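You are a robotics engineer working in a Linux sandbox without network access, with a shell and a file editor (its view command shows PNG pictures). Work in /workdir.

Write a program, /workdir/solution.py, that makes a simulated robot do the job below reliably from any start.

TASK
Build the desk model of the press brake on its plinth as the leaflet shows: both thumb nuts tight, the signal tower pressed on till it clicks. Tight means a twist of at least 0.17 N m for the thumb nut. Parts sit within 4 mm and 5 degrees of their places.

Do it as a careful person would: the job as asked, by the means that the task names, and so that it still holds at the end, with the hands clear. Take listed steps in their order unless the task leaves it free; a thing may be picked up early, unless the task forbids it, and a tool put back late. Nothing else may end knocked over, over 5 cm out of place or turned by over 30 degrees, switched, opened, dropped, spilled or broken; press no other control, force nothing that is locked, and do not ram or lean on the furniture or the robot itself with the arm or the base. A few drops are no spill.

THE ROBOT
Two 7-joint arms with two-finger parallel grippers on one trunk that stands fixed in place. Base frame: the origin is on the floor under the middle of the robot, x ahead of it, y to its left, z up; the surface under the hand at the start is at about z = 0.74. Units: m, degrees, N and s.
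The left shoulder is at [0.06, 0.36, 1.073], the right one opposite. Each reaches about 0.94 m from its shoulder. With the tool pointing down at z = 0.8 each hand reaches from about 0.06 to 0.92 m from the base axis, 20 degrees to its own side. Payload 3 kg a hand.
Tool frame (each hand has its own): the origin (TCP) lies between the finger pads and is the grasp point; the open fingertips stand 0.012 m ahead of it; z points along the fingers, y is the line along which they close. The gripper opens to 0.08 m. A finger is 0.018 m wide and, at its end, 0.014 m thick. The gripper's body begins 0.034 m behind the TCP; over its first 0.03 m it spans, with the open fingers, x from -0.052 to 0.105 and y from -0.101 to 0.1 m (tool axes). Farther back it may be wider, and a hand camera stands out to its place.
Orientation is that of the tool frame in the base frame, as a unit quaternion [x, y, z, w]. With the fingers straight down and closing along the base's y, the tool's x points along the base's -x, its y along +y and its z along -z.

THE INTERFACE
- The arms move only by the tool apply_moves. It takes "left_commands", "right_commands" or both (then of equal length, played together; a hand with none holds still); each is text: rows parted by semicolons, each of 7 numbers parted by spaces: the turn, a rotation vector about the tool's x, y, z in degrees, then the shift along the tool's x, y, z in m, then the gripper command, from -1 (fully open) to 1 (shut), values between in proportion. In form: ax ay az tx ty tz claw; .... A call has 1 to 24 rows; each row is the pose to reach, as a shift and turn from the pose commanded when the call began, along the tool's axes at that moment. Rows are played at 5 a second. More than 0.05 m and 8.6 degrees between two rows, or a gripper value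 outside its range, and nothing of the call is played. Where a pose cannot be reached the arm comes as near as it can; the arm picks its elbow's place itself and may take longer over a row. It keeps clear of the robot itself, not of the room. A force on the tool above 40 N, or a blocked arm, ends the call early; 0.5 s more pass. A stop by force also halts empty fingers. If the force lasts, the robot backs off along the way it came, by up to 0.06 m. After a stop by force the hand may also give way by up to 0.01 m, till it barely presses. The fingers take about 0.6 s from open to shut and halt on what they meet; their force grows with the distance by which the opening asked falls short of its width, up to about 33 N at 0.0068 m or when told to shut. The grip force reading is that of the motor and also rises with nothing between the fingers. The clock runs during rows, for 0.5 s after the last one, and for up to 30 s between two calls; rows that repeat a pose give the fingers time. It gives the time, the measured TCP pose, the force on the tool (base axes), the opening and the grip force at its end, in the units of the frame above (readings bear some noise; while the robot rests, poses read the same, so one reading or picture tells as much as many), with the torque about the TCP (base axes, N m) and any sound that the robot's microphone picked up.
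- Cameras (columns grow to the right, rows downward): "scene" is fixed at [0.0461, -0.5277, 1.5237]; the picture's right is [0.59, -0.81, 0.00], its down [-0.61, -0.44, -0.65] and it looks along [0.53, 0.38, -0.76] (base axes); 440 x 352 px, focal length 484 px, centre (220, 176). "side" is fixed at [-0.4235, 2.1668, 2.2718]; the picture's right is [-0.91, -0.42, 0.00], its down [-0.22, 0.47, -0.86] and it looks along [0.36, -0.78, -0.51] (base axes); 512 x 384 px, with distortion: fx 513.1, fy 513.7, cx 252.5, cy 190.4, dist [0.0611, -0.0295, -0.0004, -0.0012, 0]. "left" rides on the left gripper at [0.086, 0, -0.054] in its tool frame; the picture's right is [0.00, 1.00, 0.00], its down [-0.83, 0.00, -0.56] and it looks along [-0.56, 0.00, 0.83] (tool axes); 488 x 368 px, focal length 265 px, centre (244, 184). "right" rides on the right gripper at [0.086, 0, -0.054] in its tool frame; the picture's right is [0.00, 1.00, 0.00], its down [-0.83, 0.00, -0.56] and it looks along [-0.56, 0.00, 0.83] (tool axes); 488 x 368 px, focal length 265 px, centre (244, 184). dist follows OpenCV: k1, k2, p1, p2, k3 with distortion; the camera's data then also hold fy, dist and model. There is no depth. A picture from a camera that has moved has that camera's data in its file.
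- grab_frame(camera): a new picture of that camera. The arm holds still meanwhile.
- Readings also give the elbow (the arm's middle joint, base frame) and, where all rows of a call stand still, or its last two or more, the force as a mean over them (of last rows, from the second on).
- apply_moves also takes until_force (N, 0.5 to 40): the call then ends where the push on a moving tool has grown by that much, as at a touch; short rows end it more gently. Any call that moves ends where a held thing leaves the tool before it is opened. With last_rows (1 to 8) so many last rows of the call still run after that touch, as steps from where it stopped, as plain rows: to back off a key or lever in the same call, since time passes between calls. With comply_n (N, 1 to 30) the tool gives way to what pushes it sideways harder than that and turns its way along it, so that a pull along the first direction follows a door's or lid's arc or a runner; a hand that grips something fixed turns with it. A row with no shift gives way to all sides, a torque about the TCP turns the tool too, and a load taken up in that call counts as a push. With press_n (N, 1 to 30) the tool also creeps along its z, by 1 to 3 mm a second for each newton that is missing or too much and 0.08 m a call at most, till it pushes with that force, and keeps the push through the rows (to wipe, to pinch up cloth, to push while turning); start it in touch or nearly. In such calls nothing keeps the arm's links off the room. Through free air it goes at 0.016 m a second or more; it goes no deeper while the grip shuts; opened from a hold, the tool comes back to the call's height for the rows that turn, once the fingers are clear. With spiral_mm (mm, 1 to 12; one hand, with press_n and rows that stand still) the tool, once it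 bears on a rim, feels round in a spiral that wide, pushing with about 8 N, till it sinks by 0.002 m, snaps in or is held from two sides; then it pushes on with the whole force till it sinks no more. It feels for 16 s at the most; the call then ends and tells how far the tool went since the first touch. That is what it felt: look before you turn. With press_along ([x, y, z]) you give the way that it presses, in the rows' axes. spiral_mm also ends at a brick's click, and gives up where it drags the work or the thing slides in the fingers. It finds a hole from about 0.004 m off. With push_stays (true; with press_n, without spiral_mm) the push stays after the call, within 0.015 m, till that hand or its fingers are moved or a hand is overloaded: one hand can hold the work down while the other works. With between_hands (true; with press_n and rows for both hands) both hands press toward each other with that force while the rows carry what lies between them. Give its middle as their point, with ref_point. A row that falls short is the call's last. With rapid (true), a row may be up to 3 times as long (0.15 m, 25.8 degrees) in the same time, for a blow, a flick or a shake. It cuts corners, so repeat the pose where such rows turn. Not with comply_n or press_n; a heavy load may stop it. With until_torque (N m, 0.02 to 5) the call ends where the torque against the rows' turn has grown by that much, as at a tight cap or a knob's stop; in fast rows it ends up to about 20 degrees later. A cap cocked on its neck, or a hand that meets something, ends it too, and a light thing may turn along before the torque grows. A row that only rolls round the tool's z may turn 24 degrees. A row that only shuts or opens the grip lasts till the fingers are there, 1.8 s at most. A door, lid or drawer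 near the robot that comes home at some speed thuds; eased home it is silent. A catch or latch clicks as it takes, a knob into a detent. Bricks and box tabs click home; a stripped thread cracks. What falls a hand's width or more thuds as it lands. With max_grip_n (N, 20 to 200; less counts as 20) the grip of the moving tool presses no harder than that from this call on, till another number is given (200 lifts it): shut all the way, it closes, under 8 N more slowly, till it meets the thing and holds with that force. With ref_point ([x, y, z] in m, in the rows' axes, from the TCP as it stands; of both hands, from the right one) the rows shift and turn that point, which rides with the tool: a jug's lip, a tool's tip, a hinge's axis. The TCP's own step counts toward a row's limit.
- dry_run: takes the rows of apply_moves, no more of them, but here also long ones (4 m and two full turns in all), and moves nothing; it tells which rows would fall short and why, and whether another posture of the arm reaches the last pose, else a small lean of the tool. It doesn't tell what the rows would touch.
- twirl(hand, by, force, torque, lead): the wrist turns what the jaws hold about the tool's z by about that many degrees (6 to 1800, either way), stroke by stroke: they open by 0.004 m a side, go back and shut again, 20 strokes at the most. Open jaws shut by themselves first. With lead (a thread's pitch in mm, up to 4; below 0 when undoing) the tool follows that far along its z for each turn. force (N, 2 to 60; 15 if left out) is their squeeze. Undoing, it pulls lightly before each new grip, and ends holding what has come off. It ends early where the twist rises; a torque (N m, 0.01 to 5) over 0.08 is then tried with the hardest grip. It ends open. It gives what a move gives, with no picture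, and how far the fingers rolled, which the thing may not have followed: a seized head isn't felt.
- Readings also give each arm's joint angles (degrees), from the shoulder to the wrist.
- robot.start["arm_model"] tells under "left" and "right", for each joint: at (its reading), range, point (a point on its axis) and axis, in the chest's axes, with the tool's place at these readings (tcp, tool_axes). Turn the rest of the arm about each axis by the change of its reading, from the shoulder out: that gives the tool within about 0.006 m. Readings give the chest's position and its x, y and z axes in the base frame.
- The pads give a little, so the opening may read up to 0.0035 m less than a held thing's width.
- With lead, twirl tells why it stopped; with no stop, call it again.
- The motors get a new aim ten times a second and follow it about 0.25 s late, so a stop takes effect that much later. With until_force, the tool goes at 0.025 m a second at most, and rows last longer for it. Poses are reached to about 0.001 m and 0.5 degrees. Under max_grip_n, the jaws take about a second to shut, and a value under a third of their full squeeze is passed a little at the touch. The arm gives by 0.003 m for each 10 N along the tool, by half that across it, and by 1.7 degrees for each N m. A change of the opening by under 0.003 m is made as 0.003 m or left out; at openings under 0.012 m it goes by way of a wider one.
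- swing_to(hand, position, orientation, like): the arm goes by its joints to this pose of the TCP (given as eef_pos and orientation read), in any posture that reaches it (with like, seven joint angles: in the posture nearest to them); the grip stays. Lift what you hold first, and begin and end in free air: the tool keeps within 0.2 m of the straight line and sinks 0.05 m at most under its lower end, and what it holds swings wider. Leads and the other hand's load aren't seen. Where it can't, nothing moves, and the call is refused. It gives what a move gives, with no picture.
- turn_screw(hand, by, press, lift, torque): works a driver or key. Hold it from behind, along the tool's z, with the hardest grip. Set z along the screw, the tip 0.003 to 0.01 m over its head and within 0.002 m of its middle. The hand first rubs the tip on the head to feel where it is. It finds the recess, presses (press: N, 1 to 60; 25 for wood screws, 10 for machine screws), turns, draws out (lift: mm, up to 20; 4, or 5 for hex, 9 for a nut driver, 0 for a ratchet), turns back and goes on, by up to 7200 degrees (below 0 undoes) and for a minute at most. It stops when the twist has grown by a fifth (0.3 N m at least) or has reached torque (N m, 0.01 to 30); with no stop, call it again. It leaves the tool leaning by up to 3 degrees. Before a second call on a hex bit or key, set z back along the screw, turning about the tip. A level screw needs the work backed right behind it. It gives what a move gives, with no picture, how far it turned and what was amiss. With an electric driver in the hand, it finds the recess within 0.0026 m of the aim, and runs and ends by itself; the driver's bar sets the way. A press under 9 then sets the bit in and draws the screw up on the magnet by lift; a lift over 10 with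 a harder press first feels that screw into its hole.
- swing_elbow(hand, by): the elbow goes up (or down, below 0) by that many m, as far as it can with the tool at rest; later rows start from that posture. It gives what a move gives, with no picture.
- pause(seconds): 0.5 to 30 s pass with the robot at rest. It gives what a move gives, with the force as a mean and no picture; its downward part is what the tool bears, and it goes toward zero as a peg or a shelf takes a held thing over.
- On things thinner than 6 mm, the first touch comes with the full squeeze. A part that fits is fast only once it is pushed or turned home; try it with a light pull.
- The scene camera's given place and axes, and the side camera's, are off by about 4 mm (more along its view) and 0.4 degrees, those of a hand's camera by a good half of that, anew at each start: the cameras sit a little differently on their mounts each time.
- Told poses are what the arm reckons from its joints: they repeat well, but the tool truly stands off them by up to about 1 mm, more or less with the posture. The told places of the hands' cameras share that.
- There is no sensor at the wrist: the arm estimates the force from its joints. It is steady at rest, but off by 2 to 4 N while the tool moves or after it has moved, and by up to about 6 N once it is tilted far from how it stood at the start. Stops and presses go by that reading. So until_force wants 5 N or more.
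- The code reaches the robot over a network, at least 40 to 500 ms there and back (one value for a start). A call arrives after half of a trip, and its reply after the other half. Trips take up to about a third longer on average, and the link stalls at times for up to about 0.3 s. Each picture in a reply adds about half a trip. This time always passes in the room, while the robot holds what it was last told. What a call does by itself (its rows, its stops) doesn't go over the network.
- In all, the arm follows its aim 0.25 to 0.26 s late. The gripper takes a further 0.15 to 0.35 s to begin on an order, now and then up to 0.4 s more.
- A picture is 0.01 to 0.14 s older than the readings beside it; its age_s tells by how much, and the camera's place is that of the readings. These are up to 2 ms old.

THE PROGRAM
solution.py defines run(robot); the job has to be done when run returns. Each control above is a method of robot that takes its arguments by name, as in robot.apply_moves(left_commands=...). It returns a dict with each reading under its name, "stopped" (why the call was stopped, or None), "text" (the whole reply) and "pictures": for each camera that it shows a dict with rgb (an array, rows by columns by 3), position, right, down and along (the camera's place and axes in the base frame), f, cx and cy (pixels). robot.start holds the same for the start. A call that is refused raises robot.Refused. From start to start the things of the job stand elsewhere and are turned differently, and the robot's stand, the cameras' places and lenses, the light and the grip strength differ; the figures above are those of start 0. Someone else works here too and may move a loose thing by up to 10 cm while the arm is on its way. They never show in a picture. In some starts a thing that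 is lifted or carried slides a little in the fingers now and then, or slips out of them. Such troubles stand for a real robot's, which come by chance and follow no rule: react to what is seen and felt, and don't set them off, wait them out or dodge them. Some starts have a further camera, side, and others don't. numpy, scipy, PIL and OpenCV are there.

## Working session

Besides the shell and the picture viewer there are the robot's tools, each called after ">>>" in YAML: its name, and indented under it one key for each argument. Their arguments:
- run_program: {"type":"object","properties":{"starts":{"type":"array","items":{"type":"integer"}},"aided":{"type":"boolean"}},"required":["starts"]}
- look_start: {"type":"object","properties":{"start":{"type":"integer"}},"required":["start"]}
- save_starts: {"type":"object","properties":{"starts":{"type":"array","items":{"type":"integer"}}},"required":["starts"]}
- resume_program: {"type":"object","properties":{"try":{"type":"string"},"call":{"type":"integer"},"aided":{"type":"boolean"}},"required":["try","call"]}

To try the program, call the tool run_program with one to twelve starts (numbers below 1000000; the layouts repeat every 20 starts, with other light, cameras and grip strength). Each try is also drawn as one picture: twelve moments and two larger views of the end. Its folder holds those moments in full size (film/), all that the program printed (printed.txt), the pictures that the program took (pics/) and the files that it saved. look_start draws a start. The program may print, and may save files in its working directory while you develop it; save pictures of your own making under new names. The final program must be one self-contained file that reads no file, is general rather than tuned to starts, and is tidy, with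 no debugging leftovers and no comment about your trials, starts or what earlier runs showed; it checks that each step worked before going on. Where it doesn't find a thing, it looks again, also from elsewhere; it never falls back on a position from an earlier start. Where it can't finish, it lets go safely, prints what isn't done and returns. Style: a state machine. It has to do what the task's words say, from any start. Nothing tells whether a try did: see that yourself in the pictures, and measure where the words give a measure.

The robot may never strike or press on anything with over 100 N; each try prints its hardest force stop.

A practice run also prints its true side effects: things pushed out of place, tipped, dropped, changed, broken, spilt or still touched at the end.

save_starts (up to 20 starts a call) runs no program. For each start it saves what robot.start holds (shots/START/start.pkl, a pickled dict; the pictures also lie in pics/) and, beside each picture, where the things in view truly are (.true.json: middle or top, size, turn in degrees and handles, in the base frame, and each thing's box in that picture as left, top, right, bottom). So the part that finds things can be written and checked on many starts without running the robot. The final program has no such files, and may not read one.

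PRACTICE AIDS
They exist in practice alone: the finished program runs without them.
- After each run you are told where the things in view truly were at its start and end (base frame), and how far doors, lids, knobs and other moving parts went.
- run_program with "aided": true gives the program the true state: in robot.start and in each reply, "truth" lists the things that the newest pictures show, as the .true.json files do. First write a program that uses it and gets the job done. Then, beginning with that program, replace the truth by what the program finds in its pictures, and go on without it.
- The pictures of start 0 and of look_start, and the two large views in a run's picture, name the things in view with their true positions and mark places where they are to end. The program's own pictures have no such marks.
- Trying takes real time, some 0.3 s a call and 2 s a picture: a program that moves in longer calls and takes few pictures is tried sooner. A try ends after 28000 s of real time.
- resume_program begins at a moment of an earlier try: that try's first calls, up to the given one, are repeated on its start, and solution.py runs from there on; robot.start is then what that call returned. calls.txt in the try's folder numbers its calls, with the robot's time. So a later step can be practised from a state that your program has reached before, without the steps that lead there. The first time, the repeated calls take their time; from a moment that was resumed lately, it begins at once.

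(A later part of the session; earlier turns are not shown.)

View /workdir/runs/027_start224/film.png

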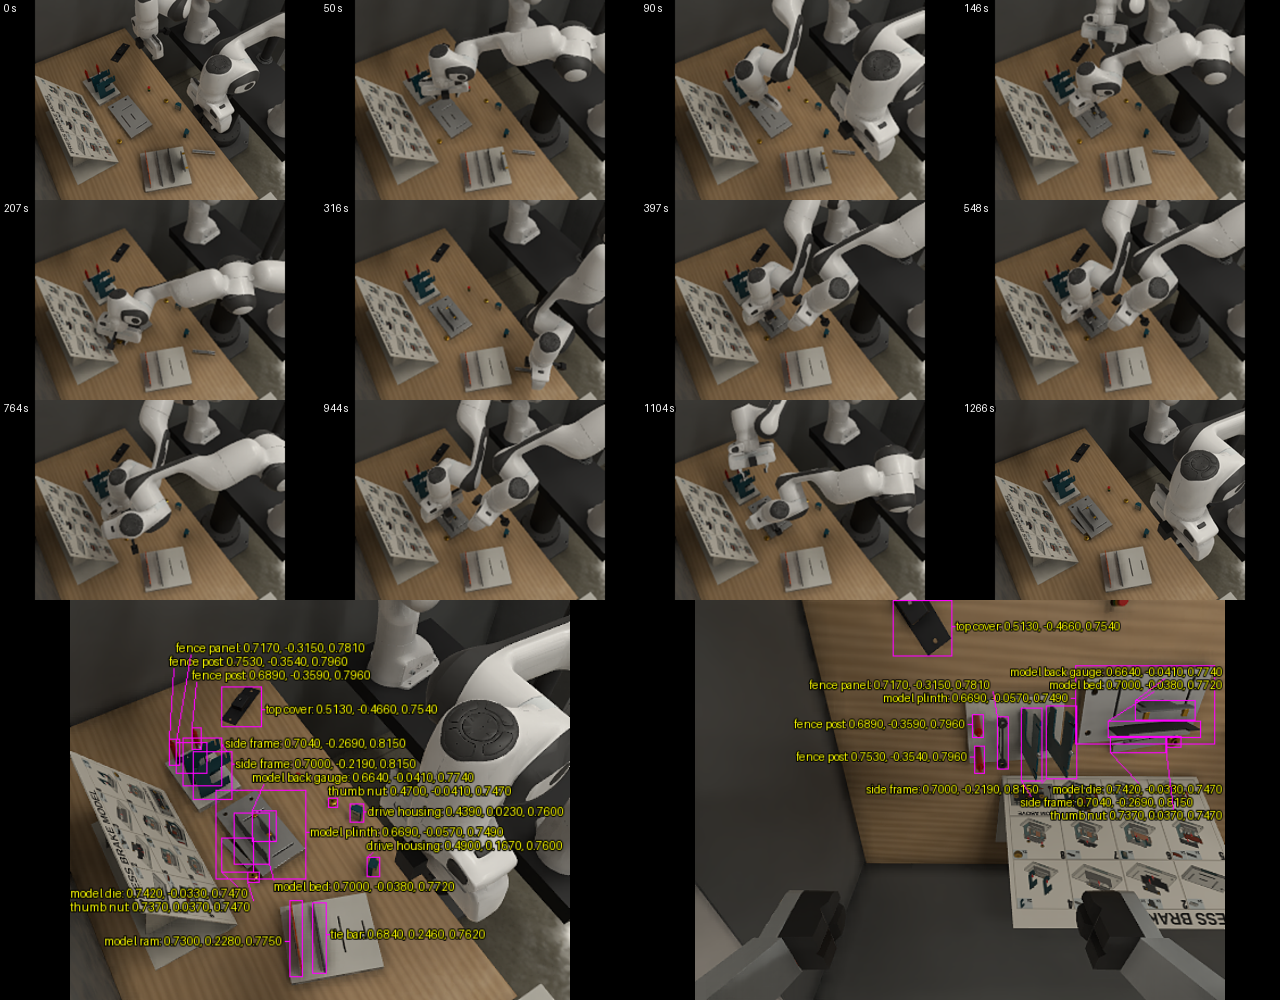

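View /workdir/runs/027_start235/film.png

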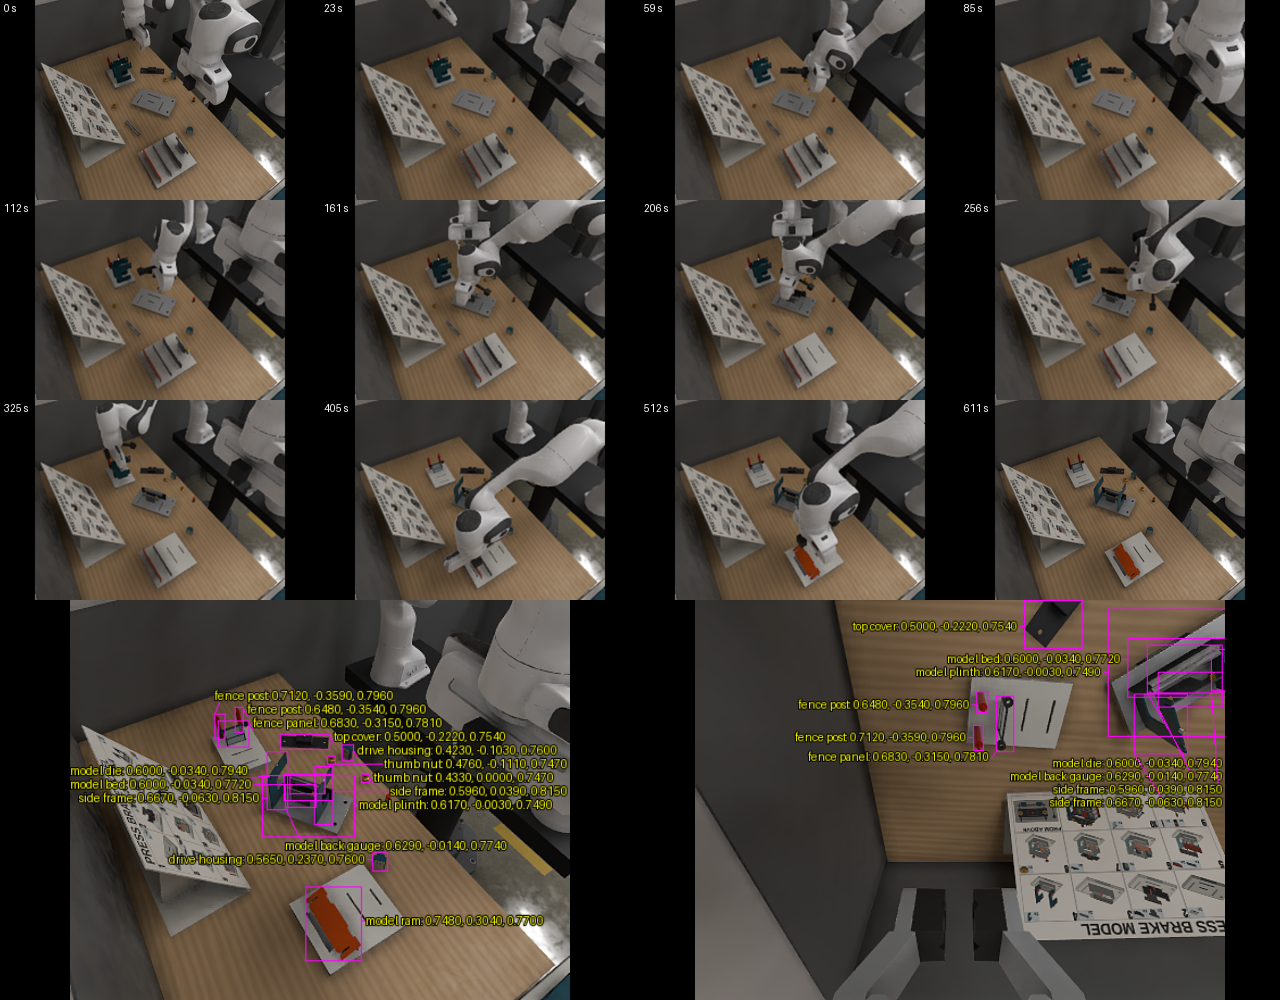

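```bash
cd /workdir; cat src/g_job.py
```

```text
# ---------------------------------------------------------------- the job

SURVEY_SPOTS = [(0.52, 0.33, -25), (0.76, 0.33, -12), (0.76, 0.11, 0), (0.52, 0.08, -25)]
ORBIT = [(65, 0), (-20, 20), (-20, -25), (-100, 0), (-165, -15)]
ROUND = [(50, 0), (-30, 0), (-50, -25), (-130, 0)]
SIDE_STEPS = [0.55 * MM * np.sqrt(number) * turn("z", 137.5 * number)[:3, 0] for number in range(16)]
SURVEY_YAWS = (0, -35, 30)
TRIES_PER_PART = 10
SEARCHES_PER_THING = 14
THREAD_PITCH = 1 * MM
TIGHT_TORQUES = (0.3, 0.2)
PRESS_FORCE = 28
DRAG_FORCE = 7


class State(Enum):
    SURVEY = auto()
    CHOOSE = auto()
    SEARCH = auto()
    APPROACH = auto()
    GRASP = auto()
    TOW = auto()
    DRAG = auto()
    CARRY = auto()
    HAND_OVER = auto()
    AIM = auto()
    FOLLOW = auto()
    SET_DOWN = auto()
    INSERT = auto()
    START_THREAD = auto()
    TIGHTEN = auto()
    PRESS = auto()
    RELEASE = auto()
    INSPECT = auto()
    FINISH = auto()
    DONE = auto()


FASTENING = {NUT: State.TIGHTEN, TOWER: State.PRESS}


class Job:
    """The state machine. Each state is the method of its name, which returns the next state."""

    def __init__(self, robot):
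        self.robot = robot
        self.arms = [Arm(robot, "left"), Arm(robot, "right")]
        self.arms[1].other, self.arms[0].other = self.arms
        self.bench = Bench()
        self.planner = Planner(self.bench, self.arms)
        self.plan = None
        self.sought = None
        self.in_hand = None
        self.misses = 0
        self.tries = Counter()

    def run(self, state=State.SURVEY):
        while state is not State.DONE:
            try:
                state = getattr(self, state.name.lower())()
            except self.robot.Refused as refusal:
                print(f"The robot refused a move: {refusal}")
                state = State.DONE if state is State.FINISH else State.FINISH
        undone = [part.kind.name for part in self.bench.parts if not part.fitted]
        print("Not done: " + ", ".join(undone) if undone else "The model is built.")

    def may_try(self, what, limit=TRIES_PER_PART):
        self.tries[what] += 1
        return self.tries[what] <= limit

    # ------------------------------------------------------------ moves that several states share

    def retire(self, arm):
        if not arm.at_rest:
            arm.sweep(*self.planner.route(arm, arm.rest)[0])

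    def travel(self, arm, goal, load=None):
        self.retire(arm.other)
        return arm.sweep(*self.planner.route(arm, goal, load)[0], step=0.04 if load is None else 0.03)

    def look_at(self, arm, point, yaw, **wishes):
        arm.asked_opening = FULL_OPENING
        self.travel(arm, self.planner.vantage(arm, point, yaw, **wishes))
        return arm.look()

    def look_round(self, arm, thing, turned=0):
        distance = 0.15 + thing.kind.size / 2
        return [self.look_at(arm, thing.middle, (yaw + turned) * arm.sign, distance=distance, pitch=pitch)
                for yaw, pitch in ROUND]

    def overview(self, yaw):
        """Pictures of the whole table, from high above everything on it."""
        views = []
        for arm in self.arms:
            arm.asked_opening = FULL_OPENING
            arm.sweep(raised(arm.aim, max(0, 1.05 - arm.aim[2, 3])), arm.rest)
        for arm in self.arms:
            for x, y, pitch in SURVEY_SPOTS:
                arm.sweep(looking((x, y * arm.sign, TABLE_Z), 0.39, yaw * arm.sign, pitch))
                views.append(arm.look())
            arm.sweep(arm.rest)
        return views

    def follow_hand(self):
        self.plan.part.pose = self.plan.arm.pose @ self.in_hand

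    def call_witness(self):
        arm = self.plan.arm.other
        arm.asked_opening = FULL_OPENING
        arm.sweep(*self.planner.route(arm, self.planner.witness(self.plan))[0])

    def back_off(self):
        arm = self.plan.arm
        above = withdrawn(arm.aim, HOVER)
        if not arm.go(above, step=0.01):
            arm.go(above, step=0.01)

    def take_hold(self, plan):
        """Goes in and shuts the fingers on the part. Tells whether they hold it."""
        arm, part = plan.arm, plan.part
        target = part.pose @ plan.reach
        arm.go(target, step=0.0015 if plan.pinched else 0.005, until_force=10)
        if gap(arm.pose, target)[0] > (3.5 if plan.pinched else 2.5) * MM:
            return False
        arm.set_opening(0)
        missed = (inverse(arm.pose) @ part.pose @ plan.grip)[:3, 3]
        if arm.holds(plan.width):
            self.in_hand = pose(missed * (1, 0, 1)) @ inverse(plan.grip)
        return arm.holds(plan.width)

    def let_go(self):
        self.plan.arm.loosen(self.plan.width)
        self.in_hand = None
        self.back_off()

    def take_back(self):
        """Turns the plan round, so that the part is set down and can be taken afresh."""
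        self.plan.goal, self.plan.purpose = self.planner.refuge(self.plan), Purpose.SET_ASIDE
        return State.CARRY

    def lost(self):
        """Takes the hands away from a part that they missed or dropped, to look for it below."""
        plan, part = self.plan, self.plan.part
        if self.in_hand is not None:
            self.follow_hand()
            below = (end for end in (plan.start, plan.goal)
                     if np.linalg.norm((end - part.pose)[:2, 3]) < 0.03 and part.kind.elevation(end) < MODEL_HEIGHT)
            part.pose = next(below, part.kind.on_table(part.pose))
        self.let_go()
        self.retire(plan.arm.other)
        self.sought = self.bench.plinth if part.fitted else part
        return State.SEARCH

    # ------------------------------------------------------------ the states

    def survey(self):
        """Finds everything on the table and calibrates the cameras on the plinth."""
        bench = self.bench
        if not self.may_try(State.SURVEY, len(SURVEY_YAWS)):
            return State.FINISH
        views = self.overview(SURVEY_YAWS[self.tries[State.SURVEY] - 1])
        bench.table = Chart(views, []).table()
        large = [bench.plinth, *bench.racks, bench.leaflet]
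        if not all([bench.search(thing, views, bench.standing) for thing in large]):
            return State.SURVEY
        close = [self.look_at(arm, bench.plinth.middle, yaw * arm.sign, distance=0.23, pitch=pitch)
                 for arm in self.arms for yaw, pitch in ORBIT]
        if not calibrate(self.arms, bench.plinth, views + close, bench.things):
            return State.SURVEY
        for rack in bench.racks:
            align(bench.group(rack), views, bench.things, slack(6, 6, yaw=2))
        found = [bench.search(part, views, bench.standing) for part in bench.parts if part.pose is None]
        return State.CHOOSE if all(found) or self.tries[State.SURVEY] == len(SURVEY_YAWS) else State.SURVEY

    def choose(self):
        """Plans the next move of the leaflet's first unfinished step."""
        step = next((step for step in self.bench.steps if not all(part.fitted for part in step)), [])
        parts = [part for part in step if not part.fitted]
        if not parts:
            return State.FINISH
        self.sought = next((part for part in parts if part.pose is None), None)
        if self.sought:
            return State.SEARCH
        self.plan = self.planner.next_plan(parts)
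        return State.APPROACH if self.plan and self.may_try(self.plan.part) else State.FINISH

    def search(self):
        """Looks closely round the spot where a thing is believed to be; without such a spot, all over the table."""
        thing, bench = self.sought, self.bench
        self.planner.handy.clear()
        if not self.may_try((thing, State.SEARCH), SEARCHES_PER_THING):
            return State.FINISH
        sightings = bench.astray if thing in bench.parts else bench.standing
        yaw = SURVEY_YAWS[self.tries[thing, State.SEARCH] % len(SURVEY_YAWS) - 1]
        if thing.pose is None:
            bench.search(thing, self.overview(yaw), sightings)
            return State.SEARCH
        spot = thing.middle
        arm = min(self.arms, key=lambda arm: arm.strain(tool(spot)) - arm.sign * spot[1])
        found = bench.search(thing, self.look_round(arm, thing, yaw), sightings, GOOD_MATCH)
        return State.CHOOSE if found and np.linalg.norm(thing.middle - spot) < 0.04 else State.SEARCH

    def approach(self):
        """Goes over the part and makes sure that it is still there."""
        plan, bench = self.plan, self.bench
        arm, part = plan.arm, plan.part
        arm.asked_opening = plan.opening
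        if not self.travel(arm, withdrawn(plan.start @ plan.reach, HOVER)):
            self.planner.letdowns.append(plan.start @ plan.reach)
            return State.CHOOSE
        views = [arm.look()]
        self.sought = bench.plinth if part.fitted else part.rack or part
        if not bench.recognise(self.sought, views):
            return State.SEARCH
        part.pose = min(part.kind.alike(part.pose), key=lambda frame: gap(frame, plan.start)[1])
        if self.sought is not part:
            align([part], views, bench.things, slack(0.6, 0.6, roll=1.5, pitch=1 * (part.kind is POST)))
        distance, angle = gap(plan.start, part.pose)
        if distance > 6 * MM or angle > 6:
            return State.CHOOSE
        return State.DRAG if plan.purpose is Purpose.DRAG else State.GRASP

    def grasp(self):
        """Takes the part and, unless it serves as a handle, lifts it clear."""
        plan, arm = self.plan, self.plan.arm
        plan.part.rack = None
        if not self.take_hold(plan):
            self.planner.letdowns.append(plan.start @ plan.reach)
            return self.lost()
        if plan.purpose is Purpose.TOW:
            return State.TOW
        arm.go(withdrawn(arm.aim, HOVER), step=0.006)
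        return State.CARRY if arm.holds(plan.width) else self.lost()

    def tow(self):
        """Slides the plinth by the plate in the fingers."""
        plan, bench = self.plan, self.bench
        before = plan.arm.pose
        plan.arm.go(raised(plan.goal @ inverse(plan.start) @ plan.arm.aim, -0.5 * MM), step=0.004, hold=2)
        bench.put(bench.plinth, shift(*(plan.arm.pose - before)[:2, 3]) @ bench.plinth.pose)
        plan.goal = plan.part.pose
        return State.RELEASE

    def drag(self):
        """Pulls a part that can't be gripped along under the shut fingertips."""
        plan, arm = self.plan, self.plan.arm
        arm.set_opening(0)
        arm.go(raised(plan.part.pose @ plan.reach, -8 * MM), step=0.003, until_force=6)
        arm.go(plan.goal @ inverse(plan.start) @ arm.aim, step=0.002, press_n=DRAG_FORCE,
               press_along=(-arm.aim[2, :3]).tolist())
        self.back_off()
        self.sought = plan.part
        return State.SEARCH

    def carry(self):
        """Brings the part to the other hand, or over its goal with the idle hand's camera beside it."""
        plan = self.plan
        self.follow_hand()
        passing = plan.purpose is Purpose.HAND_OVER
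        over = plan.goal if passing else raised(plan.goal @ pose(plan.part.kind.bypass), SLIDE)
        self.travel(plan.arm, over @ inverse(self.in_hand), plan.part)
        self.follow_hand()
        if not plan.arm.holds(plan.width):
            return self.lost()
        if passing:
            return State.HAND_OVER
        self.call_witness()
        self.misses, plan.arm.sounds = 0, ""
        return State.AIM

    def hand_over(self):
        """The other hand takes the part by its top, and the first one lets go."""
        plan, bench, sequel = self.plan, self.bench, self.plan.sequel
        giver, taker, part = plan.arm, sequel.arm, plan.part
        taker.asked_opening = sequel.opening
        if taker.at_rest:
            taker.sweep(backed(part.pose @ sequel.grip, 3 * HOVER))
        taker.go(backed(part.pose @ sequel.grip, HOVER), step=0.015, hold=2)
        giver.go(hold=1)
        if not giver.holds(plan.width):
            taker.go(backed(taker.aim, 2 * HOVER))
            return self.lost()
        views = [giver.look(), taker.look()]
        self.follow_hand()
        bench.check_hold(part, views, giver.pose, plan.pinched)
        align([part], views[1:], bench.things, slack(1.5, 3, 1.5), taker.pose)
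        if not self.take_hold(sequel):
            taker.loosen(sequel.width)
            taker.go(backed(taker.aim, 3 * HOVER), step=0.01)
            return State.HAND_OVER if self.may_try(part) else State.FINISH
        giver.loosen(plan.width)
        giver.go(backed(giver.aim, 3 * HOVER), step=0.01)
        self.plan = sequel
        return State.CARRY

    def aim(self):
        """Finds the held part and its goal in the pictures of both hands."""
        plan, bench = self.plan, self.bench
        views = [plan.arm.look(), plan.arm.other.look()]
        self.follow_hand()
        if plan.purpose is Purpose.FIT:
            if not bench.locate_model(*views):
                return State.FOLLOW
            plan.goal = bench.locate_seat(plan.part, views)
        bench.check_hold(plan.part, views, plan.arm.pose, plan.pinched)
        self.in_hand = inverse(plan.arm.pose) @ plan.part.pose
        return State.INSERT if plan.purpose is Purpose.FIT else State.SET_DOWN

    def follow(self):
        """Looks for the model, which has been moved, with the idle hand, while the other one keeps what it holds."""
        plan, bench = self.plan, self.bench
        load = None if self.in_hand is None else plan.part
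        self.travel(plan.arm, plan.arm.rest, load)
        plan.part.pose = None
        views = self.look_round(plan.arm.other, bench.plinth)
        if not bench.search(bench.plinth, views, bench.standing, GOOD_MATCH) or not self.may_try(plan.part):
            return State.FINISH
        plan.goal = bench.plinth.pose @ plan.part.seat
        if not load:
            self.travel(plan.arm, raised(plan.goal @ plan.grip, HOVER))
            return State.INSPECT
        return State.CARRY if plan.arm.strain(plan.goal @ plan.grip) <= 1 else self.take_back()

    def set_down(self):
        """Stands the part on the table."""
        plan = self.plan
        goal = plan.goal @ inverse(self.in_hand)
        plan.arm.go(raised(goal, 0.014), step=0.01)
        plan.arm.go(raised(goal, -1 * MM), step=0.0015, until_force=6)
        if not plan.arm.holds(plan.width):
            return self.lost()
        plan.part.pose = plan.goal
        self.let_go()
        self.retire(plan.arm.other)
        return State.CHOOSE

    def insert(self):
        """Lowers the part into its place; where it lands on an edge, the next try goes a little to one side."""
        plan = self.plan
        arm, kind = plan.arm, plan.part.kind
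        goal = pose(SIDE_STEPS[self.misses]) @ plan.goal @ inverse(self.in_hand)
        beside = pose(plan.goal[:3, :2] @ kind.bypass[:2]) @ goal
        arm.go(raised(beside, kind.bypass[2] + 0.012), raised(beside, kind.travel + 0.008), step=0.006)
        if arm.holds(plan.width):
            arm.go(raised(goal, kind.travel + 0.004), step=0.002, hold=1)
        if arm.holds(plan.width):
            arm.go(raised(goal, -2 * MM), step=0.0015, until_force=7)
        if not arm.holds(plan.width):
            return self.lost()
        if arm.pose[2, 3] - goal[2, 3] < kind.leeway:
            return State.START_THREAD if kind is NUT else FASTENING.get(kind, State.RELEASE)
        self.misses += 1
        arm.go(raised(goal, kind.travel + 0.014), step=0.005, hold=2)
        if self.misses < len(SIDE_STEPS):
            return State.AIM
        arm.go(raised(beside, kind.travel + 0.016), step=0.002)
        return self.take_back()

    def start_thread(self):
        """Turns the nut on the end of its stud, first back and then on, so that it takes the thread."""
        plan, arm = self.plan, self.plan.arm
        self.retire(arm.other)
        axis = pose(plan.goal[:3, 3])
        for end, sink in enumerate((0, 1.2 * MM)):
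            degrees = 0.9 * arm.roll_room()[end]
            shares = np.linspace(0, 1, int(abs(degrees) / 7) + 2)[1:]
            arm.go(*[raised(axis @ turn("z", -share * degrees) @ inverse(axis) @ arm.aim, -share * sink)
                     for share in shares])
        return State.TIGHTEN

    def tighten(self):
        """Runs the nut down with a light grip, which slips at the end, then turns it tight with a firm one."""
        plan, arm = self.plan, self.plan.arm
        centre, loose = (plan.goal @ plan.grip)[:3, 3], plan.width + 7 * MM

        def new_grip(opening, position):
            arm.set_opening(loose)
            arm.roll(arm.roll_room()[0], position)
            arm.set_opening(opening)

        def resists(torque):
            arm.roll(45, centre, rate=2, until_torque=torque)
            return "torque" in str(arm.reply["stopped"])

        arm.set_opening(loose)
        arm.go(tool(centre, arm.twist(arm.aim)), step=0.004, until_force=10)
        for strokes in (8, 2, 4):
            for _ in range(strokes):
                new_grip(plan.width - 2.5 * MM, centre + THREAD_PITCH * UP)
                arm.roll(arm.roll_room()[1], centre)
            for torque in TIGHT_TORQUES:
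                new_grip(0, centre)
                if not arm.holds(plan.width):
                    return State.RELEASE
                if all(resists(torque) for _ in range(2)):
                    plan.part.fastened = True
                    return State.RELEASE
        return State.RELEASE

    def press(self):
        """Presses on the top of the tower with the shut fingertips and listens for its click."""
        plan, arm = self.plan, self.plan.arm
        if self.in_hand is not None:
            self.let_go()
        top = tool(apply(plan.goal, (0, 0, TOWER.corners[:, 2].max() + FINGERTIP)), arm.twist(arm.aim))
        arm.set_opening(0)
        arm.go(raised(top, 0.012), step=0.006, hold=1)
        arm.go(raised(top, -3 * MM), step=0.0015, until_force=6)
        arm.go(hold=12, press_n=PRESS_FORCE)
        plan.part.fastened = "snap" in arm.sounds or "click" in arm.sounds
        self.back_off()
        arm.set_opening(FULL_OPENING / 2)
        return State.INSPECT

    def release(self):
        """Lets go of the part in its place."""
        self.let_go()
        return State.INSPECT

    def inspect(self):
        """Checks with both cameras that the part sits in its place."""
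        arm, part, bench = self.plan.arm, self.plan.part, self.bench
        part.pose = self.plan.goal
        if arm.other.at_rest:
            self.call_witness()
        views = [arm.look(), arm.other.look()]
        self.retire(arm.other)
        if not bench.locate_model(*views):
            return State.FOLLOW
        self.sought, part.fitted = part, False
        if not bench.find_at_seat(part, views):
            return State.SEARCH
        part.fitted = bench.is_seated(part) and (part.fastened or part.kind not in FASTENING)
        centred = np.linalg.norm((part.pose - self.plan.goal)[:2, 3]) < 3 * MM
        if not part.fitted and centred and part.kind in FASTENING:
            return FASTENING[part.kind] if self.may_try((part, "fastening"), 2) else State.FINISH
        return State.CHOOSE

    def finish(self):
        """Puts back what a hand still holds and takes the hands clear."""
        if self.in_hand is not None:
            self.plan.goal = self.planner.refuge(self.plan)
            self.follow_hand()
            self.travel(self.plan.arm, raised(self.plan.goal @ inverse(self.in_hand), HOVER), self.plan.part)
            self.set_down()
        for arm in self.arms:
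            self.retire(arm)
        return State.DONE


def run(robot):
    Job(robot).run()
```

```bash
cd /workdir; cat src/f_plan.py
```

```text
# ---------------------------------------------------------------- planning

PITCHES = (0, 8, -8, 16, -16, 27, -27, 40, -40)
SKEWS = [(0, 0), (0, 8), (0, -8), (20, 0), (-20, 0), (0, 15), (0, -15), *itertools.product((20, -20), (15, -15))]
MEETING = (0.58, 0.0, 1.06)
HAND_OVER_COST = 3
HIGHEST_WAY = 1.13
FINGER_ROOM = 16 * MM
PINCH_ROOM = 10 * MM
SAFE_ROOM = 20 * MM
SLIDE = 25 * MM
HOVER = 45 * MM
DRAG_LENGTH = 45 * MM


class Purpose(Enum):
    FIT = auto()
    SET_ASIDE = auto()
    TOW = auto()
    DRAG = auto()
    HAND_OVER = auto()


@dataclass
class Plan:
    """One arm takes a part at start and brings it to goal, where in a hand-over the sequel begins.

    reach, grip: the tool's pose in the part's frame before and after the fingers shut; a loose part turns to suit them
    pinched: the part is taken as it happens to lie, not by one of its usual grips
    """
    cost: float
    part: Thing
    arm: Arm
    start: np.ndarray
    reach: np.ndarray
    grip: np.ndarray
    width: float
    pinched: bool = False
    purpose: Purpose = None
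    goal: np.ndarray = None
    sequel: "Plan" = None

    @property
    def opening(self):
        return self.width + (PINCH_ROOM if self.pinched else FINGER_ROOM)

    @property
    def end(self):
        return self.sequel.end if self.sequel else self.goal


def cheapest(plans):
    return min((plan for plan in plans if plan and plan.cost < np.inf), key=attrgetter("cost"), default=None)


def near(points, frame):
    return points[np.linalg.norm(points[:, :2] - frame[:2, 3], axis=1) < 0.25]


def clears_palm(kind, grip):
    return apply(inverse(grip), kind.corners)[:, 2].min() > -0.03


def grips(kind, purpose):
    """The cost, the tool's pose in the part's frame and the width of each way to hold it from above, cheapest first."""
    places = HANDLES[kind] if purpose is Purpose.TOW else kind.grips
    pitches = (0,) if purpose is Purpose.FIT and kind is NUT else PITCHES
    flips = (0, 180) if kind.symmetry == 360 or purpose is Purpose.TOW else (0,)
    options = []
    for (rank, (x, z, width, *yaw)), pitch, flip in itertools.product(enumerate(places), pitches, flips):
        grip = tool(np.multiply((x, 0, z + min(abs(pitch) / 8, 3)), MM), sum(yaw) + flip, pitch)
        if clears_palm(kind, grip):
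            options.append((0.4 * rank + abs(pitch) / 15, grip, width * MM))
    return sorted(options, key=itemgetter(0))


def tip_height(target, opening, world):
    """How high the fingertips stay above the table and the boards while they shut."""
    reach = opening / 2 + 0.014
    tips = apply(target, list(itertools.product((-0.008, 0.008), np.linspace(-reach, reach, 5), [FINGERTIP])))
    return (tips[:, 2] - floor(tips, world, 2 * MM)).min()


def bite(points):
    """The y of the middle and the width of what the fingers meet among points in the tool's frame; how weak it is."""
    points = points[(np.abs(points[:, 0]) < 11 * MM) & (np.abs(points[:, 2] - 2 * MM) < 12 * MM)]
    low, high = points[:, 1].min(initial=1), points[:, 1].max(initial=-1)
    points = points[(np.abs(points[:, 0]) < 8 * MM) & (np.abs(points[:, 2] - 3 * MM) < 8 * MM)]
    pads, weakness = [points[np.abs(points[:, 1] - side) < 0.25 * MM][:, ::2] for side in (low, high)], np.inf
    if all(map(len, pads)) and 2 * MM < high - low < FULL_OPENING - PINCH_ROOM:
        first, last = np.maximum(*(pad.min(0) for pad in pads)), np.minimum(*(pad.max(0) for pad in pads))
        if (last - first).min() > -0.5 * MM and (last - first).max() > 4 * MM:
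            weakness = 8 * MM / (FINGERTIP - first[1]) + 16 * MM / np.linalg.norm(last - first)
    return (low + high) / 2, high - low, weakness


def pinches(kind, start, world):
    """For each way to come at a part as it lies: the cost, tool pose and width of its grips, from deep to shallow."""
    surface = np.vstack([samples[0] for prism in kind.prisms
                         for samples in (prism.edges(UP, 2 * MM), prism.faces(2 * MM))])
    spins = range(0, 90, 15) if not kind.turns and abs(start[2, 2]) > 0.9 else [0]
    for spin, axis, pitch in itertools.product(spins, range(3), PITCHES):
        closing = (start @ turn("z", spin))[:3, axis]
        if abs(closing[2]) > 0.8:
            continue
        yaw, roll = np.degrees([np.arctan2(-closing[0], closing[1]), -np.arcsin(closing[2])])
        frame = tool(apply(start, kind.middle), yaw) @ turn("x", roll) @ turn("y", pitch)
        local = apply(inverse(frame) @ start, surface)
        for x in 7 * MM * np.unique(np.round(local[:, 0] / (7 * MM))):
            strip, depths = local[np.abs(local[:, 0] - x) < 11 * MM], {}
            for z in strip[:, 2].min() + np.multiply((12, 6, 0, -5), MM):
                y, width, _ = bite(strip - (x, 0, z))
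                touch = z - tip_height(frame @ shift(x, y, z), width + PINCH_ROOM, world) / frame[2, 2]
                z = min(z, touch + (1.5 if touch + FINGERTIP - strip[:, 2].min() < 8 * MM else -1.5) * MM)
                y, width, weakness = bite(strip - (x, 0, z))
                if weakness < np.inf:
                    cost = weakness + np.hypot(pitch, roll) / 15 + np.hypot(x, y) / 0.035
                    depths[round(z, 3)] = cost, inverse(start) @ frame @ shift(x, y, z), width
            yield list(depths.values())


def room_round(frame, boxes, points):
    """The least distance, up to 3 cm, of the points from the boxes (each a middle and half sizes, in the frame)."""
    room, local = 0.03, apply(inverse(frame), points)
    for middle, half_size in boxes:
        level = local[np.abs(local[:, 2] - middle[2]) < half_size[2] + room]
        room = np.linalg.norm(np.maximum(np.abs(level - middle) - half_size, 0), axis=1).min(initial=room)
    return room


class Planner:
    """Chooses arms, grips and ways that are in reach and clear of everything on the bench."""

    def __init__(self, bench, arms):
        self.bench, self.arms = bench, arms
        self.handy = set()
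        self.letdowns = []

    def clearance(self, arm, target, opening, points):
        """The room round the arm. A wall may stand at the table's right edge; a drawn-back elbow swings out to it."""
        middles, halves = arm.bulk(target, opening)
        _, rightmost, lowest = (apply(target, middles) - halves @ np.abs(target[:3, :3]).T)[6:].min(0)
        x, y, _ = arm.joints(target)[0]
        rightmost = min(rightmost, y - 0.115 - 0.35 * max(0, arm.shoulder[0] + 0.08 - x))
        return min(room_round(target, zip(middles, halves), points),
                   lowest - TABLE_Z, rightmost - self.bench.table[0][1] - 0.01)

    def route(self, arm, goal, load=None):
        """The way up, across and down to the goal, as low as is safe, and its risk, which is 0 for a safe one."""
        points = np.vstack([self.bench.obstacles(load), arm.other.cloud])
        opening, least, way = max(arm.read("opening"), arm.asked_opening), np.inf, None

        def risk(target):
            room = self.clearance(arm, target, opening, points)
            if load:
                box = load.kind.middle, load.kind.extent / 2 + SLIDE * UP
                room = min(room, room_round(target @ inverse(arm.pose) @ load.pose, [box], points))
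            return max(0, 1 - room / SAFE_ROOM) ** 2 + 20 * max(0, arm.strain(target) - 1.02)

        heights = np.arange(min(max(arm.aim[2, 3], goal[2, 3]), 1.0), HIGHEST_WAY, 0.025)
        for inward, height in itertools.product((0, 0.07, 0.14, 0.21), heights):
            tops = [arm.highest(end, height) for end in (arm.aim, goal)]
            if inward:
                hub = np.array([0.55, 0.2 * arm.sign])
                tops[1:1] = [arm.highest(shift(*np.clip(hub - top[:2, 3], -inward, inward)) @ top, height)
                             for top in tops]
            total = sum(risk(step) for a, b in zip(tops, tops[1:]) for step in [a, *arm.path(a, b, 0.03, 15)])
            if total < least:
                least, way = total, tops + [goal]
            if least == 0:
                break
        return way, least

    def is_free(self, arm, target, points):
        return all(arm.strain(step) < 0.95 and self.clearance(arm, step, FULL_OPENING, points) > SAFE_ROOM
                   for step in (target, raised(target, 0.08)))

    def vantage(self, arm, point, yaw, distance=0.17, pitch=0):
        """A pose from which the arm's camera sees the point, as near to the one asked for as can be."""
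        points = self.bench.obstacles()
        changes = itertools.product((1, 1.2, 1.45, 1.75, 2.1), range(-180, 180, 15), (0, 12, -12, 25, -25, 45))
        for farther, turned, tipped in sorted(changes, key=lambda c: 3 * c[0] + abs(c[1]) / 30 + abs(c[2]) / 20):
            target = looking(point, distance * farther, yaw + turned, pitch + tipped)
            if self.is_free(arm, target, points):
                return target
        return arm.rest

    def witness(self, plan):
        """The pose from which the idle hand's camera best sees the part, both in the fingers and at its goal."""
        arm, kind = plan.arm.other, plan.part.kind
        places = (plan.part.pose, plan.goal)
        drop = places[0][2, 3] - places[1][2, 3]
        points = np.vstack([self.bench.obstacles(), plan.arm.cloud, plan.arm.cloud - drop * UP])
        solids = [(plan.arm.pose, hand(plan.width))] + [(thing.pose, thing.kind.prisms) for thing in self.bench.model]
        point = np.mean([apply(place, kind.middle) for place in places], 0)

        def merit(target):
            eye, total = (target @ LENS)[:3, 3], 0.0
            for weight, place in zip((2, 1), places):
                patches, normals = apply(place, kind.patches[::5]), kind.normals[::5] @ place[:3, :3].T
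                total += weight * np.log(apparent_areas(patches, normals, eye) @ in_sight(patches, eye, solids) + 1e-5)
            return total + 1.5 * np.log(0.15 + abs(unit(eye - point) @ plan.arm.pose[:3, 1]))

        targets = []
        for yaw, pitch in itertools.product(range(-180, 180, 15), (0, 15, 30)):
            outward = (looking(point, distance, yaw, pitch) for distance in (0.2, 0.24, 0.28, 0.33, 0.39))
            targets += itertools.islice((target for target in outward if self.is_free(arm, target, points)), 1)
        targets.sort(key=merit, reverse=True)
        return next((target for target in targets if self.route(arm, target)[1] == 0), arm.rest)

    def effort(self, arm, target, opening, points):
        """The cost of working at a pose and of coming straight down to it; infinite where that can't be done."""
        if target[1, 3] * arm.sign < -0.2 or target[2, 2] > -0.45:
            return np.inf
        strain = max(arm.strain(target), arm.strain(raised(target, 0.1)))
        if strain > 1:
            return np.inf
        room = min(self.clearance(arm, withdrawn(target, height), opening, points) for height in (0, 0.025))
        if room < 1.5 * MM:
            return np.inf
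        failures = sum((np.abs(target - failed) < (0.1, 0.1, 0.1, 8 * MM)).all() for failed in self.letdowns)
        return (3 * max(0, strain - 0.7) + (max(0, 0.01 - room) / 0.004) ** 2 + abs(arm.twist(target)) / 360
                + 3 * abs(target[2, 1]) + 2 * failures ** 2)

    def take(self, arm, part, starts, grip, width, points, skews):
        """The first half of a plan: the easiest way for the arm to get the grip on the part, or None."""
        opening = width + FINGER_ROOM

        def option(start, yaw, roll):
            target = start @ grip @ turn("z", yaw) @ turn("x", roll)
            lift = max(0, 2 * MM - tip_height(target, opening, []))
            target = raised(target, lift)
            cost = self.effort(arm, target, opening, points) + lift / 0.004 + (abs(yaw) + abs(roll)) / 3
            return Plan(cost, part, arm, start, inverse(start) @ target, grip, width)

        return next(filter(None, (cheapest(option(start, *skew) for start in starts) for skew in skews)), None)

    def leave(self, plan, purpose, goals, points):
        """The plan with its second half: the easiest of the goals; or None."""
        efforts = [self.effort(plan.arm, goal @ plan.grip, plan.width + RELEASE_ROOM, points) for goal in goals]
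        return cheapest(replace(plan, purpose=purpose, goal=goal, cost=plan.cost + effort)
                        for goal, effort in zip(goals, efforts))

    def carry(self, purpose, part, start, goals, points):
        """The best plan to bring a part from start to one of the goals, or None."""
        kind, at_start, at_goal = part.kind, near(points, start), near(points, goals[0])
        starts = [start] if purpose is Purpose.TOW else kind.alike(start)
        skews = SKEWS if purpose is Purpose.SET_ASIDE else SKEWS[:1]
        best = None
        for (cost, grip, width), arm in itertools.product(grips(kind, purpose), self.arms):
            if best and cost >= best.cost:
                break
            if plan := self.take(arm, part, starts, grip, width, at_start, skews):
                plan.cost += cost
                best = cheapest([best, self.leave(plan, purpose, goals, at_goal)])
        if part.fallen and start is part.pose:
            return cheapest([best] + [self.salvage(arm, purpose, part, goals, at_start, at_goal) for arm in self.arms])
        return best

    def slips_off(self, plan, place):
        """Whether the open fingers come and go without touching the part itself when it is in that place."""
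        own = apply(place, plan.part.kind.cloud)
        return all(self.clearance(plan.arm, withdrawn(place @ plan.grip, height), plan.opening, own) > 2 * MM
                   for height in (0, 0.015, 0.03))

    def pick_ups(self, arm, part, start, points):
        """The first halves of the plans in which the arm picks a part up anyhow, cheapest first."""
        plans = []
        for depths, flip in itertools.product(pinches(part.kind, start, self.bench.things), (0, 180)):
            for cost, pinch, width in depths:
                grip = pinch @ turn("z", flip)
                plan = Plan(cost, part, arm, start, grip, grip, width, pinched=True)
                lift = max(0, 4 * MM - tip_height(start @ grip, plan.opening, self.bench.things))
                plan.cost += self.effort(arm, raised(start @ grip, lift), plan.opening, points)
                if plan.cost < np.inf and self.slips_off(plan, start):
                    plans.append(plan)
                    break
        return sorted(plans, key=attrgetter("cost"))

    def take_overs(self, arm, part, goals, points):
        """The plans in which the arm fits a part that it is given."""
        for cost, grip, width in grips(part.kind, Purpose.FIT):
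            if plan := self.leave(Plan(cost, part, arm, None, grip, grip, width), Purpose.FIT, goals, points):
                for turned in (turn("z", degrees) for degrees in range(0, 360, part.kind.symmetry or 90)):
                    yield replace(plan, reach=turned @ grip, grip=turned @ grip, goal=plan.goal @ turned.T)

    def salvage(self, arm, purpose, part, goals, at_start, at_goal):
        """The best plan in which the arm picks up a fallen part, to be passed on once or twice if need be; or None."""
        firsts, best = self.pick_ups(arm, part, part.pose, at_start), None
        for first in firsts if purpose is Purpose.SET_ASIDE or part.kind is not NUT else []:
            if (plan := self.leave(first, purpose, goals, at_goal)) and self.slips_off(plan, plan.goal):
                best = cheapest([best, replace(plan, cost=plan.cost + lean(plan.grip @ DOWN) / 15)])
        if purpose is Purpose.SET_ASIDE or not firsts:
            return best
        best = self.relay(firsts, self.take_overs(arm.other, part, goals, at_goal), best)
        if not best and (lasts := list(self.take_overs(arm, part, goals, at_goal))):
            aloft = (pose(MEETING) @ turn("y", degrees) @ pose(-part.kind.middle) for degrees in (90, 180, 270))
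            middles = [plan for start in aloft for plan in self.pick_ups(arm.other, part, start, at_goal[:0])[:60:2]]
            best = self.relay(firsts, filter(None, (self.relay([middle], lasts) for middle in middles)))
        return best

    def relay(self, firsts, seconds, best=None):
        """The best of the ways to join one of the first plans to one of the second, unless best is better."""
        for first, second in sorted(itertools.product(firsts, seconds), key=lambda pair: pair[0].cost + pair[1].cost):
            if not best or first.cost + second.cost + HAND_OVER_COST + 2 < best.cost:
                best = cheapest([best, self.meet(first, second)])
        return best

    def meet(self, first, second):
        """The plans joined by a hand-over, the tools in a V and their cameras low; None if the hands would touch."""
        (x1, _, z1), (x2, _, z2) = first.grip[:3, :3].T, second.grip[:3, :3].T
        if z1 @ z2 > 0.3:
            return None
        across, downward = z1 - z2, z1 + z2 + 0.3 * x1 + 0.2 * x2
        facing, _ = Rotation.align_vectors([(0, second.arm.sign, 0), -UP], [across, downward], (9, 1))
        meeting = pose(MEETING, facing.as_matrix()) @ pose(-first.part.kind.middle)
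        for arm, target in ((plan.arm, meeting @ plan.grip) for plan in (first, second)):
            if arm.strain(target) > 0.5 or abs(arm.twist(target) * arm.sign + 70) > 115:
                return None
        cost = first.cost + second.cost + HAND_OVER_COST
        for plan, other, wider in ((second, first, FINGER_ROOM), (first, second, RELEASE_ROOM)):
            target, points = meeting @ plan.grip, other.arm.hull(meeting @ other.grip, other.width)
            for back, extra in ((0, 0), (0, wider), (0.02, wider)):
                room = self.clearance(plan.arm, backed(target, back), plan.width + extra, points)
                if room < 1.5 * MM:
                    return None
                cost += (max(0, 0.01 - room) / 0.006) ** 2
        return replace(first, cost=cost, purpose=Purpose.HAND_OVER, goal=meeting, sequel=replace(second, start=meeting))

    def fit(self, part, start, seat, points):
        return self.carry(Purpose.FIT, part, start, part.kind.alike(self.bench.plinth.pose @ seat), points)

    def free_spots(self, kind, points):
        """Spots on the table with room for a part, the handiest first."""
        spots = np.array(list(itertools.product(np.arange(self.bench.table[0][0] + 0.02 + kind.size / 2, 0.76, 0.02),
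                                                np.arange(-0.3, 0.31, 0.02))))
        room = cKDTree(points[:, :2]).query(spots)[0] - kind.size / 2
        spots, room = spots[room > 0.02], room[room > 0.02]
        one_sided = [max(arm.strain(tool((x, y, TABLE_Z))) for arm in self.arms) > 0.95 or abs(y) > 0.19
                     for x, y in spots]
        return spots[np.argsort(0.05 * np.abs(spots[:, 1]) + 0.1 * np.array(one_sided) - np.minimum(room, 0.07))]

    def refuge(self, plan):
        """Where a held part can be left: where it came from or, if that was the other hand, on the table."""
        kind = plan.part.kind
        if kind.elevation(plan.start) < MODEL_HEIGHT:
            return plan.start
        spot = next(iter(self.free_spots(kind, self.bench.obstacles(plan.part))), (0.55, 0.45))
        return kind.on_table(pose((*spot, 0), plan.goal[:3, :3]))

    def set_aside(self, part, keep_free=None):
        """A plan to stand a loose part on a free spot: off the points to keep free, else one it can be fitted from."""
        bench, kind = self.bench, part.kind
        points, outlook = bench.obstacles(part), bench.outlook(part)
        for spot in self.free_spots(kind, np.vstack([points, outlook if keep_free is None else keep_free]))[:24:3]:
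            goals = [kind.on_table(shift(*spot) @ turn("z", yaw)) for yaw in range(0, 360, 30)]
            plan = self.carry(Purpose.SET_ASIDE, part, part.pose, goals, points)
            if plan and (keep_free is not None or self.fit(part, plan.goal, part.seat, outlook)):
                return plan
        return None

    def drag(self, part):
        """A plan to pull a part that can't be gripped toward free room, with the shut fingertips on it; or None."""
        points, surface = self.bench.obstacles(part), apply(part.pose, part.kind.patches)
        spot = surface[np.linalg.norm(surface - surface.mean(0) - 0.03 * UP, axis=1).argmin()]
        walls, plans = cKDTree(points[points[:, 2] > surface[:, 2].max() - 4 * MM]), []
        points = near(points, part.pose)
        ways = [DRAG_LENGTH * turn("z", degrees)[:3, 0] for degrees in range(0, 360, 20)]
        crowding = [-np.log(np.clip([walls.query(surface + share * way)[0].min() for share in (0.2, 0.4, 0.7, 1)],
                                    2 * MM, 0.2)).sum() for way in ways]
        for arm, yaw, pitch in itertools.product(self.arms, range(0, 360, 20), (0, 20, -20, 40, -40)):
            target = backed(tool(spot + 4 * MM * UP, yaw, pitch), FINGERTIP)
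            cost, grip = self.effort(arm, target, 0, points) + abs(pitch) / 30, inverse(part.pose) @ target
            for way, crowded in zip(ways, crowding):
                if cost < np.inf and self.bench.is_on_table(spot + 2 * way):
                    total = cost + 2 * crowded + way[0] / 0.02 + self.effort(arm, pose(way) @ target, 0, points)
                    plans.append(Plan(total, part, arm, part.pose, grip, grip, width=0, pinched=True,
                                      purpose=Purpose.DRAG, goal=pose(way) @ part.pose))
        return cheapest(plans)

    def overreach(self, plinth_pose):
        """The greatest strain that a part still to be fitted would ask of its arm with the plinth there."""
        strains = [0]
        for part in self.bench.parts:
            if not part.fitted:
                arms = [arm for arm, rack in zip(self.arms, self.bench.racks) if part.rack in (rack, None)]
                targets = [tool(apply(plinth_pose @ part.seat, (x * MM, 0, z * MM))) for x, z, *_ in part.kind.grips]
                strains.append(min(max(arm.strain(target), arm.strain(raised(target, 0.1)))
                                   for arm in arms for target in targets))
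        return max(strains)

    def tow(self):
        """A plan to slide the plinth into reach by a plate that stands in it, or first to clear its way."""
        bench, plinth = self.bench, self.bench.plinth
        others = [thing for thing in bench.things if thing.pose is not None and thing not in bench.model]
        options = []
        for way in itertools.product(np.arange(-0.2, 0.001, 0.01), np.arange(-0.1, 0.101, 0.01), [0]):
            on_table = plinth.cloud[:, 0].min() + way[0] > bench.table[0][0]
            if on_table and self.overreach(pose(way) @ plinth.pose) < 0.9:
                stages = [inverse(pose(np.multiply(way, part)) @ plinth.pose) for part in (0.33, 0.67, 1)]
                hit = [thing for thing in others if any(
                    (np.abs(apply(stage, thing.cloud)[:, :2]) < PLINTH.corners.max(0)[:2] + 0.012).all(1).any()
                    for stage in stages)]
                if all(thing in bench.parts and not thing.rack for thing in hit):
                    options.append((np.linalg.norm(way) + 0.06 * len(hit), way, hit))
        if not options:
            return None
        _, way, hit = min(options, key=itemgetter(0))
        handle, points = bench.model[-1], bench.obstacles(*bench.model, *hit)
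        plan = self.carry(Purpose.TOW, handle, handle.pose, [pose(way) @ handle.pose], points)
        if plan and hit:
            return self.set_aside(hit[0], np.vstack([plinth.cloud + np.multiply(way, part) for part in (0.5, 1)]))
        return plan

    def prepare(self):
        """A plan to move a loose part that would be out of the hands' reach when its turn comes."""
        for part in self.bench.parts:
            if part.berth is None and part.pose is not None and not part.fitted and part not in self.handy:
                if self.fit(part, part.pose, part.seat, self.bench.outlook(part)):
                    self.handy.add(part)
                elif plan := self.set_aside(part):
                    return plan
        return None

    def next_plan(self, parts):
        """What to do next toward fitting the given parts, which belong to one step."""
        bench = self.bench
        if len(bench.model) == 3 and self.overreach(bench.plinth.pose) > 0.96 and (plan := self.tow()):
            return plan
        if len(bench.model) > 2 and (plan := self.prepare()):
            return plan
        for part in sorted(parts, key=attrgetter("fallen"), reverse=True):
            twins = [twin for twin in parts if twin.kind is part.kind and twin.fallen >= part.fallen]
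            if plan := cheapest(self.fit(twin, twin.pose, part.seat, bench.obstacles(twin)) for twin in twins):
                part.seat = plan.part.seat
                plan.part.seat = inverse(bench.plinth.pose) @ plan.end
                return plan
        if len(bench.model) == 2 and self.overreach(bench.plinth.pose) > 0.9 and (plan := self.tow()):
            return plan
        return cheapest(self.drag(part) for part in parts if not part.rack)
```

```bash
cd /workdir; sed -n 150,240p runs/027_start235/calls.txt | cut -c1-170; ls runs/027_start235/pics | tail -50 | grep png | tr '\n' ' '
```

```text
150 355.4 s apply_moves
151 355.7 s grab_frame
152 358.6 s apply_moves
153 360.2 s apply_moves
154 362.6 s apply_moves
155 366.5 s apply_moves
156 370.8 s apply_moves
157 371.1 s grab_frame
158 371.5 s grab_frame
159 374.8 s apply_moves
160 376.3 s apply_moves
161 380.1 s apply_moves
162 381.5 s apply_moves
163 383.2 s apply_moves
164 383.4 s grab_frame
165 383.9 s grab_frame
166 388.0 s apply_moves
167 393.0 s apply_moves
168 398.5 s apply_moves
169 398.8 s grab_frame
170 401.6 s apply_moves
171 403.1 s apply_moves
172 405.5 s apply_moves
173 407.9 s apply_moves
174 409.5 s apply_moves
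175 411.2 s apply_moves
176 414.7 s apply_moves
177 415.0 s grab_frame
178 419.1 s apply_moves
179 419.3 s grab_frame
180 422.1 s apply_moves
181 422.3 s grab_frame
182 426.4 s apply_moves
183 427.7 s swing_elbow
184 428.9 s apply_moves
185 429.2 s grab_frame
186 442.1 s apply_moves
187 443.1 s apply_moves
188 443.3 s grab_frame
189 444.9 s apply_moves
190 449.3 s apply_moves
191 454.7 s apply_moves
192 456.5 s apply_moves
193 457.4 s apply_moves
194 460.4 s apply_moves
195 460.7 s grab_frame
196 464.8 s apply_moves
197 465.1 s grab_frame
198 468.0 s apply_moves
199 468.3 s grab_frame
200 472.6 s apply_moves
201 473.9 s swing_elbow
202 475.0 s apply_moves
203 475.3 s grab_frame
204 486.3 s apply_moves
205 486.6 s grab_frame
206 492.3 s apply_moves
207 494.5 s apply_moves
208 496.3 s apply_moves
209 498.1 s apply_moves
210 503.6 s apply_moves
211 505.4 s apply_moves
212 506.6 s swing_elbow
213 507.8 s apply_moves
214 508.0 s grab_frame
215 512.2 s apply_moves
216 512.4 s grab_frame
217 515.1 s apply_moves
218 515.4 s grab_frame
219 519.5 s apply_moves
220 519.7 s grab_frame
221 533.5 s apply_moves
222 536.9 s apply_moves
223 545.5 s apply_moves
224 547.9 s apply_moves
225 556.5 s apply_moves
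226 559.0 s apply_moves
227 567.8 s apply_moves
228 570.4 s apply_moves
229 579.4 s apply_moves
230 582.2 s apply_moves
231 591.0 s apply_moves
232 593.5 s apply_moves
233 602.3 s apply_moves
234 604.8 s apply_moves
235 610.9 s apply_moves
165_right.png 172_right.png 173_left.png 180_right.png 181_left.png 184_right.png 191_right.png 192_left.png 199_right.png 200_left.png 204_left.png 213_left.png 215_left.png 217_left.png 222_left.png 225_left.png 233_left.png 235_left.png 237_left.png 241_left.png 244_left.png 253_left.png 256_left.png 258_left.png 260_left.png 
```

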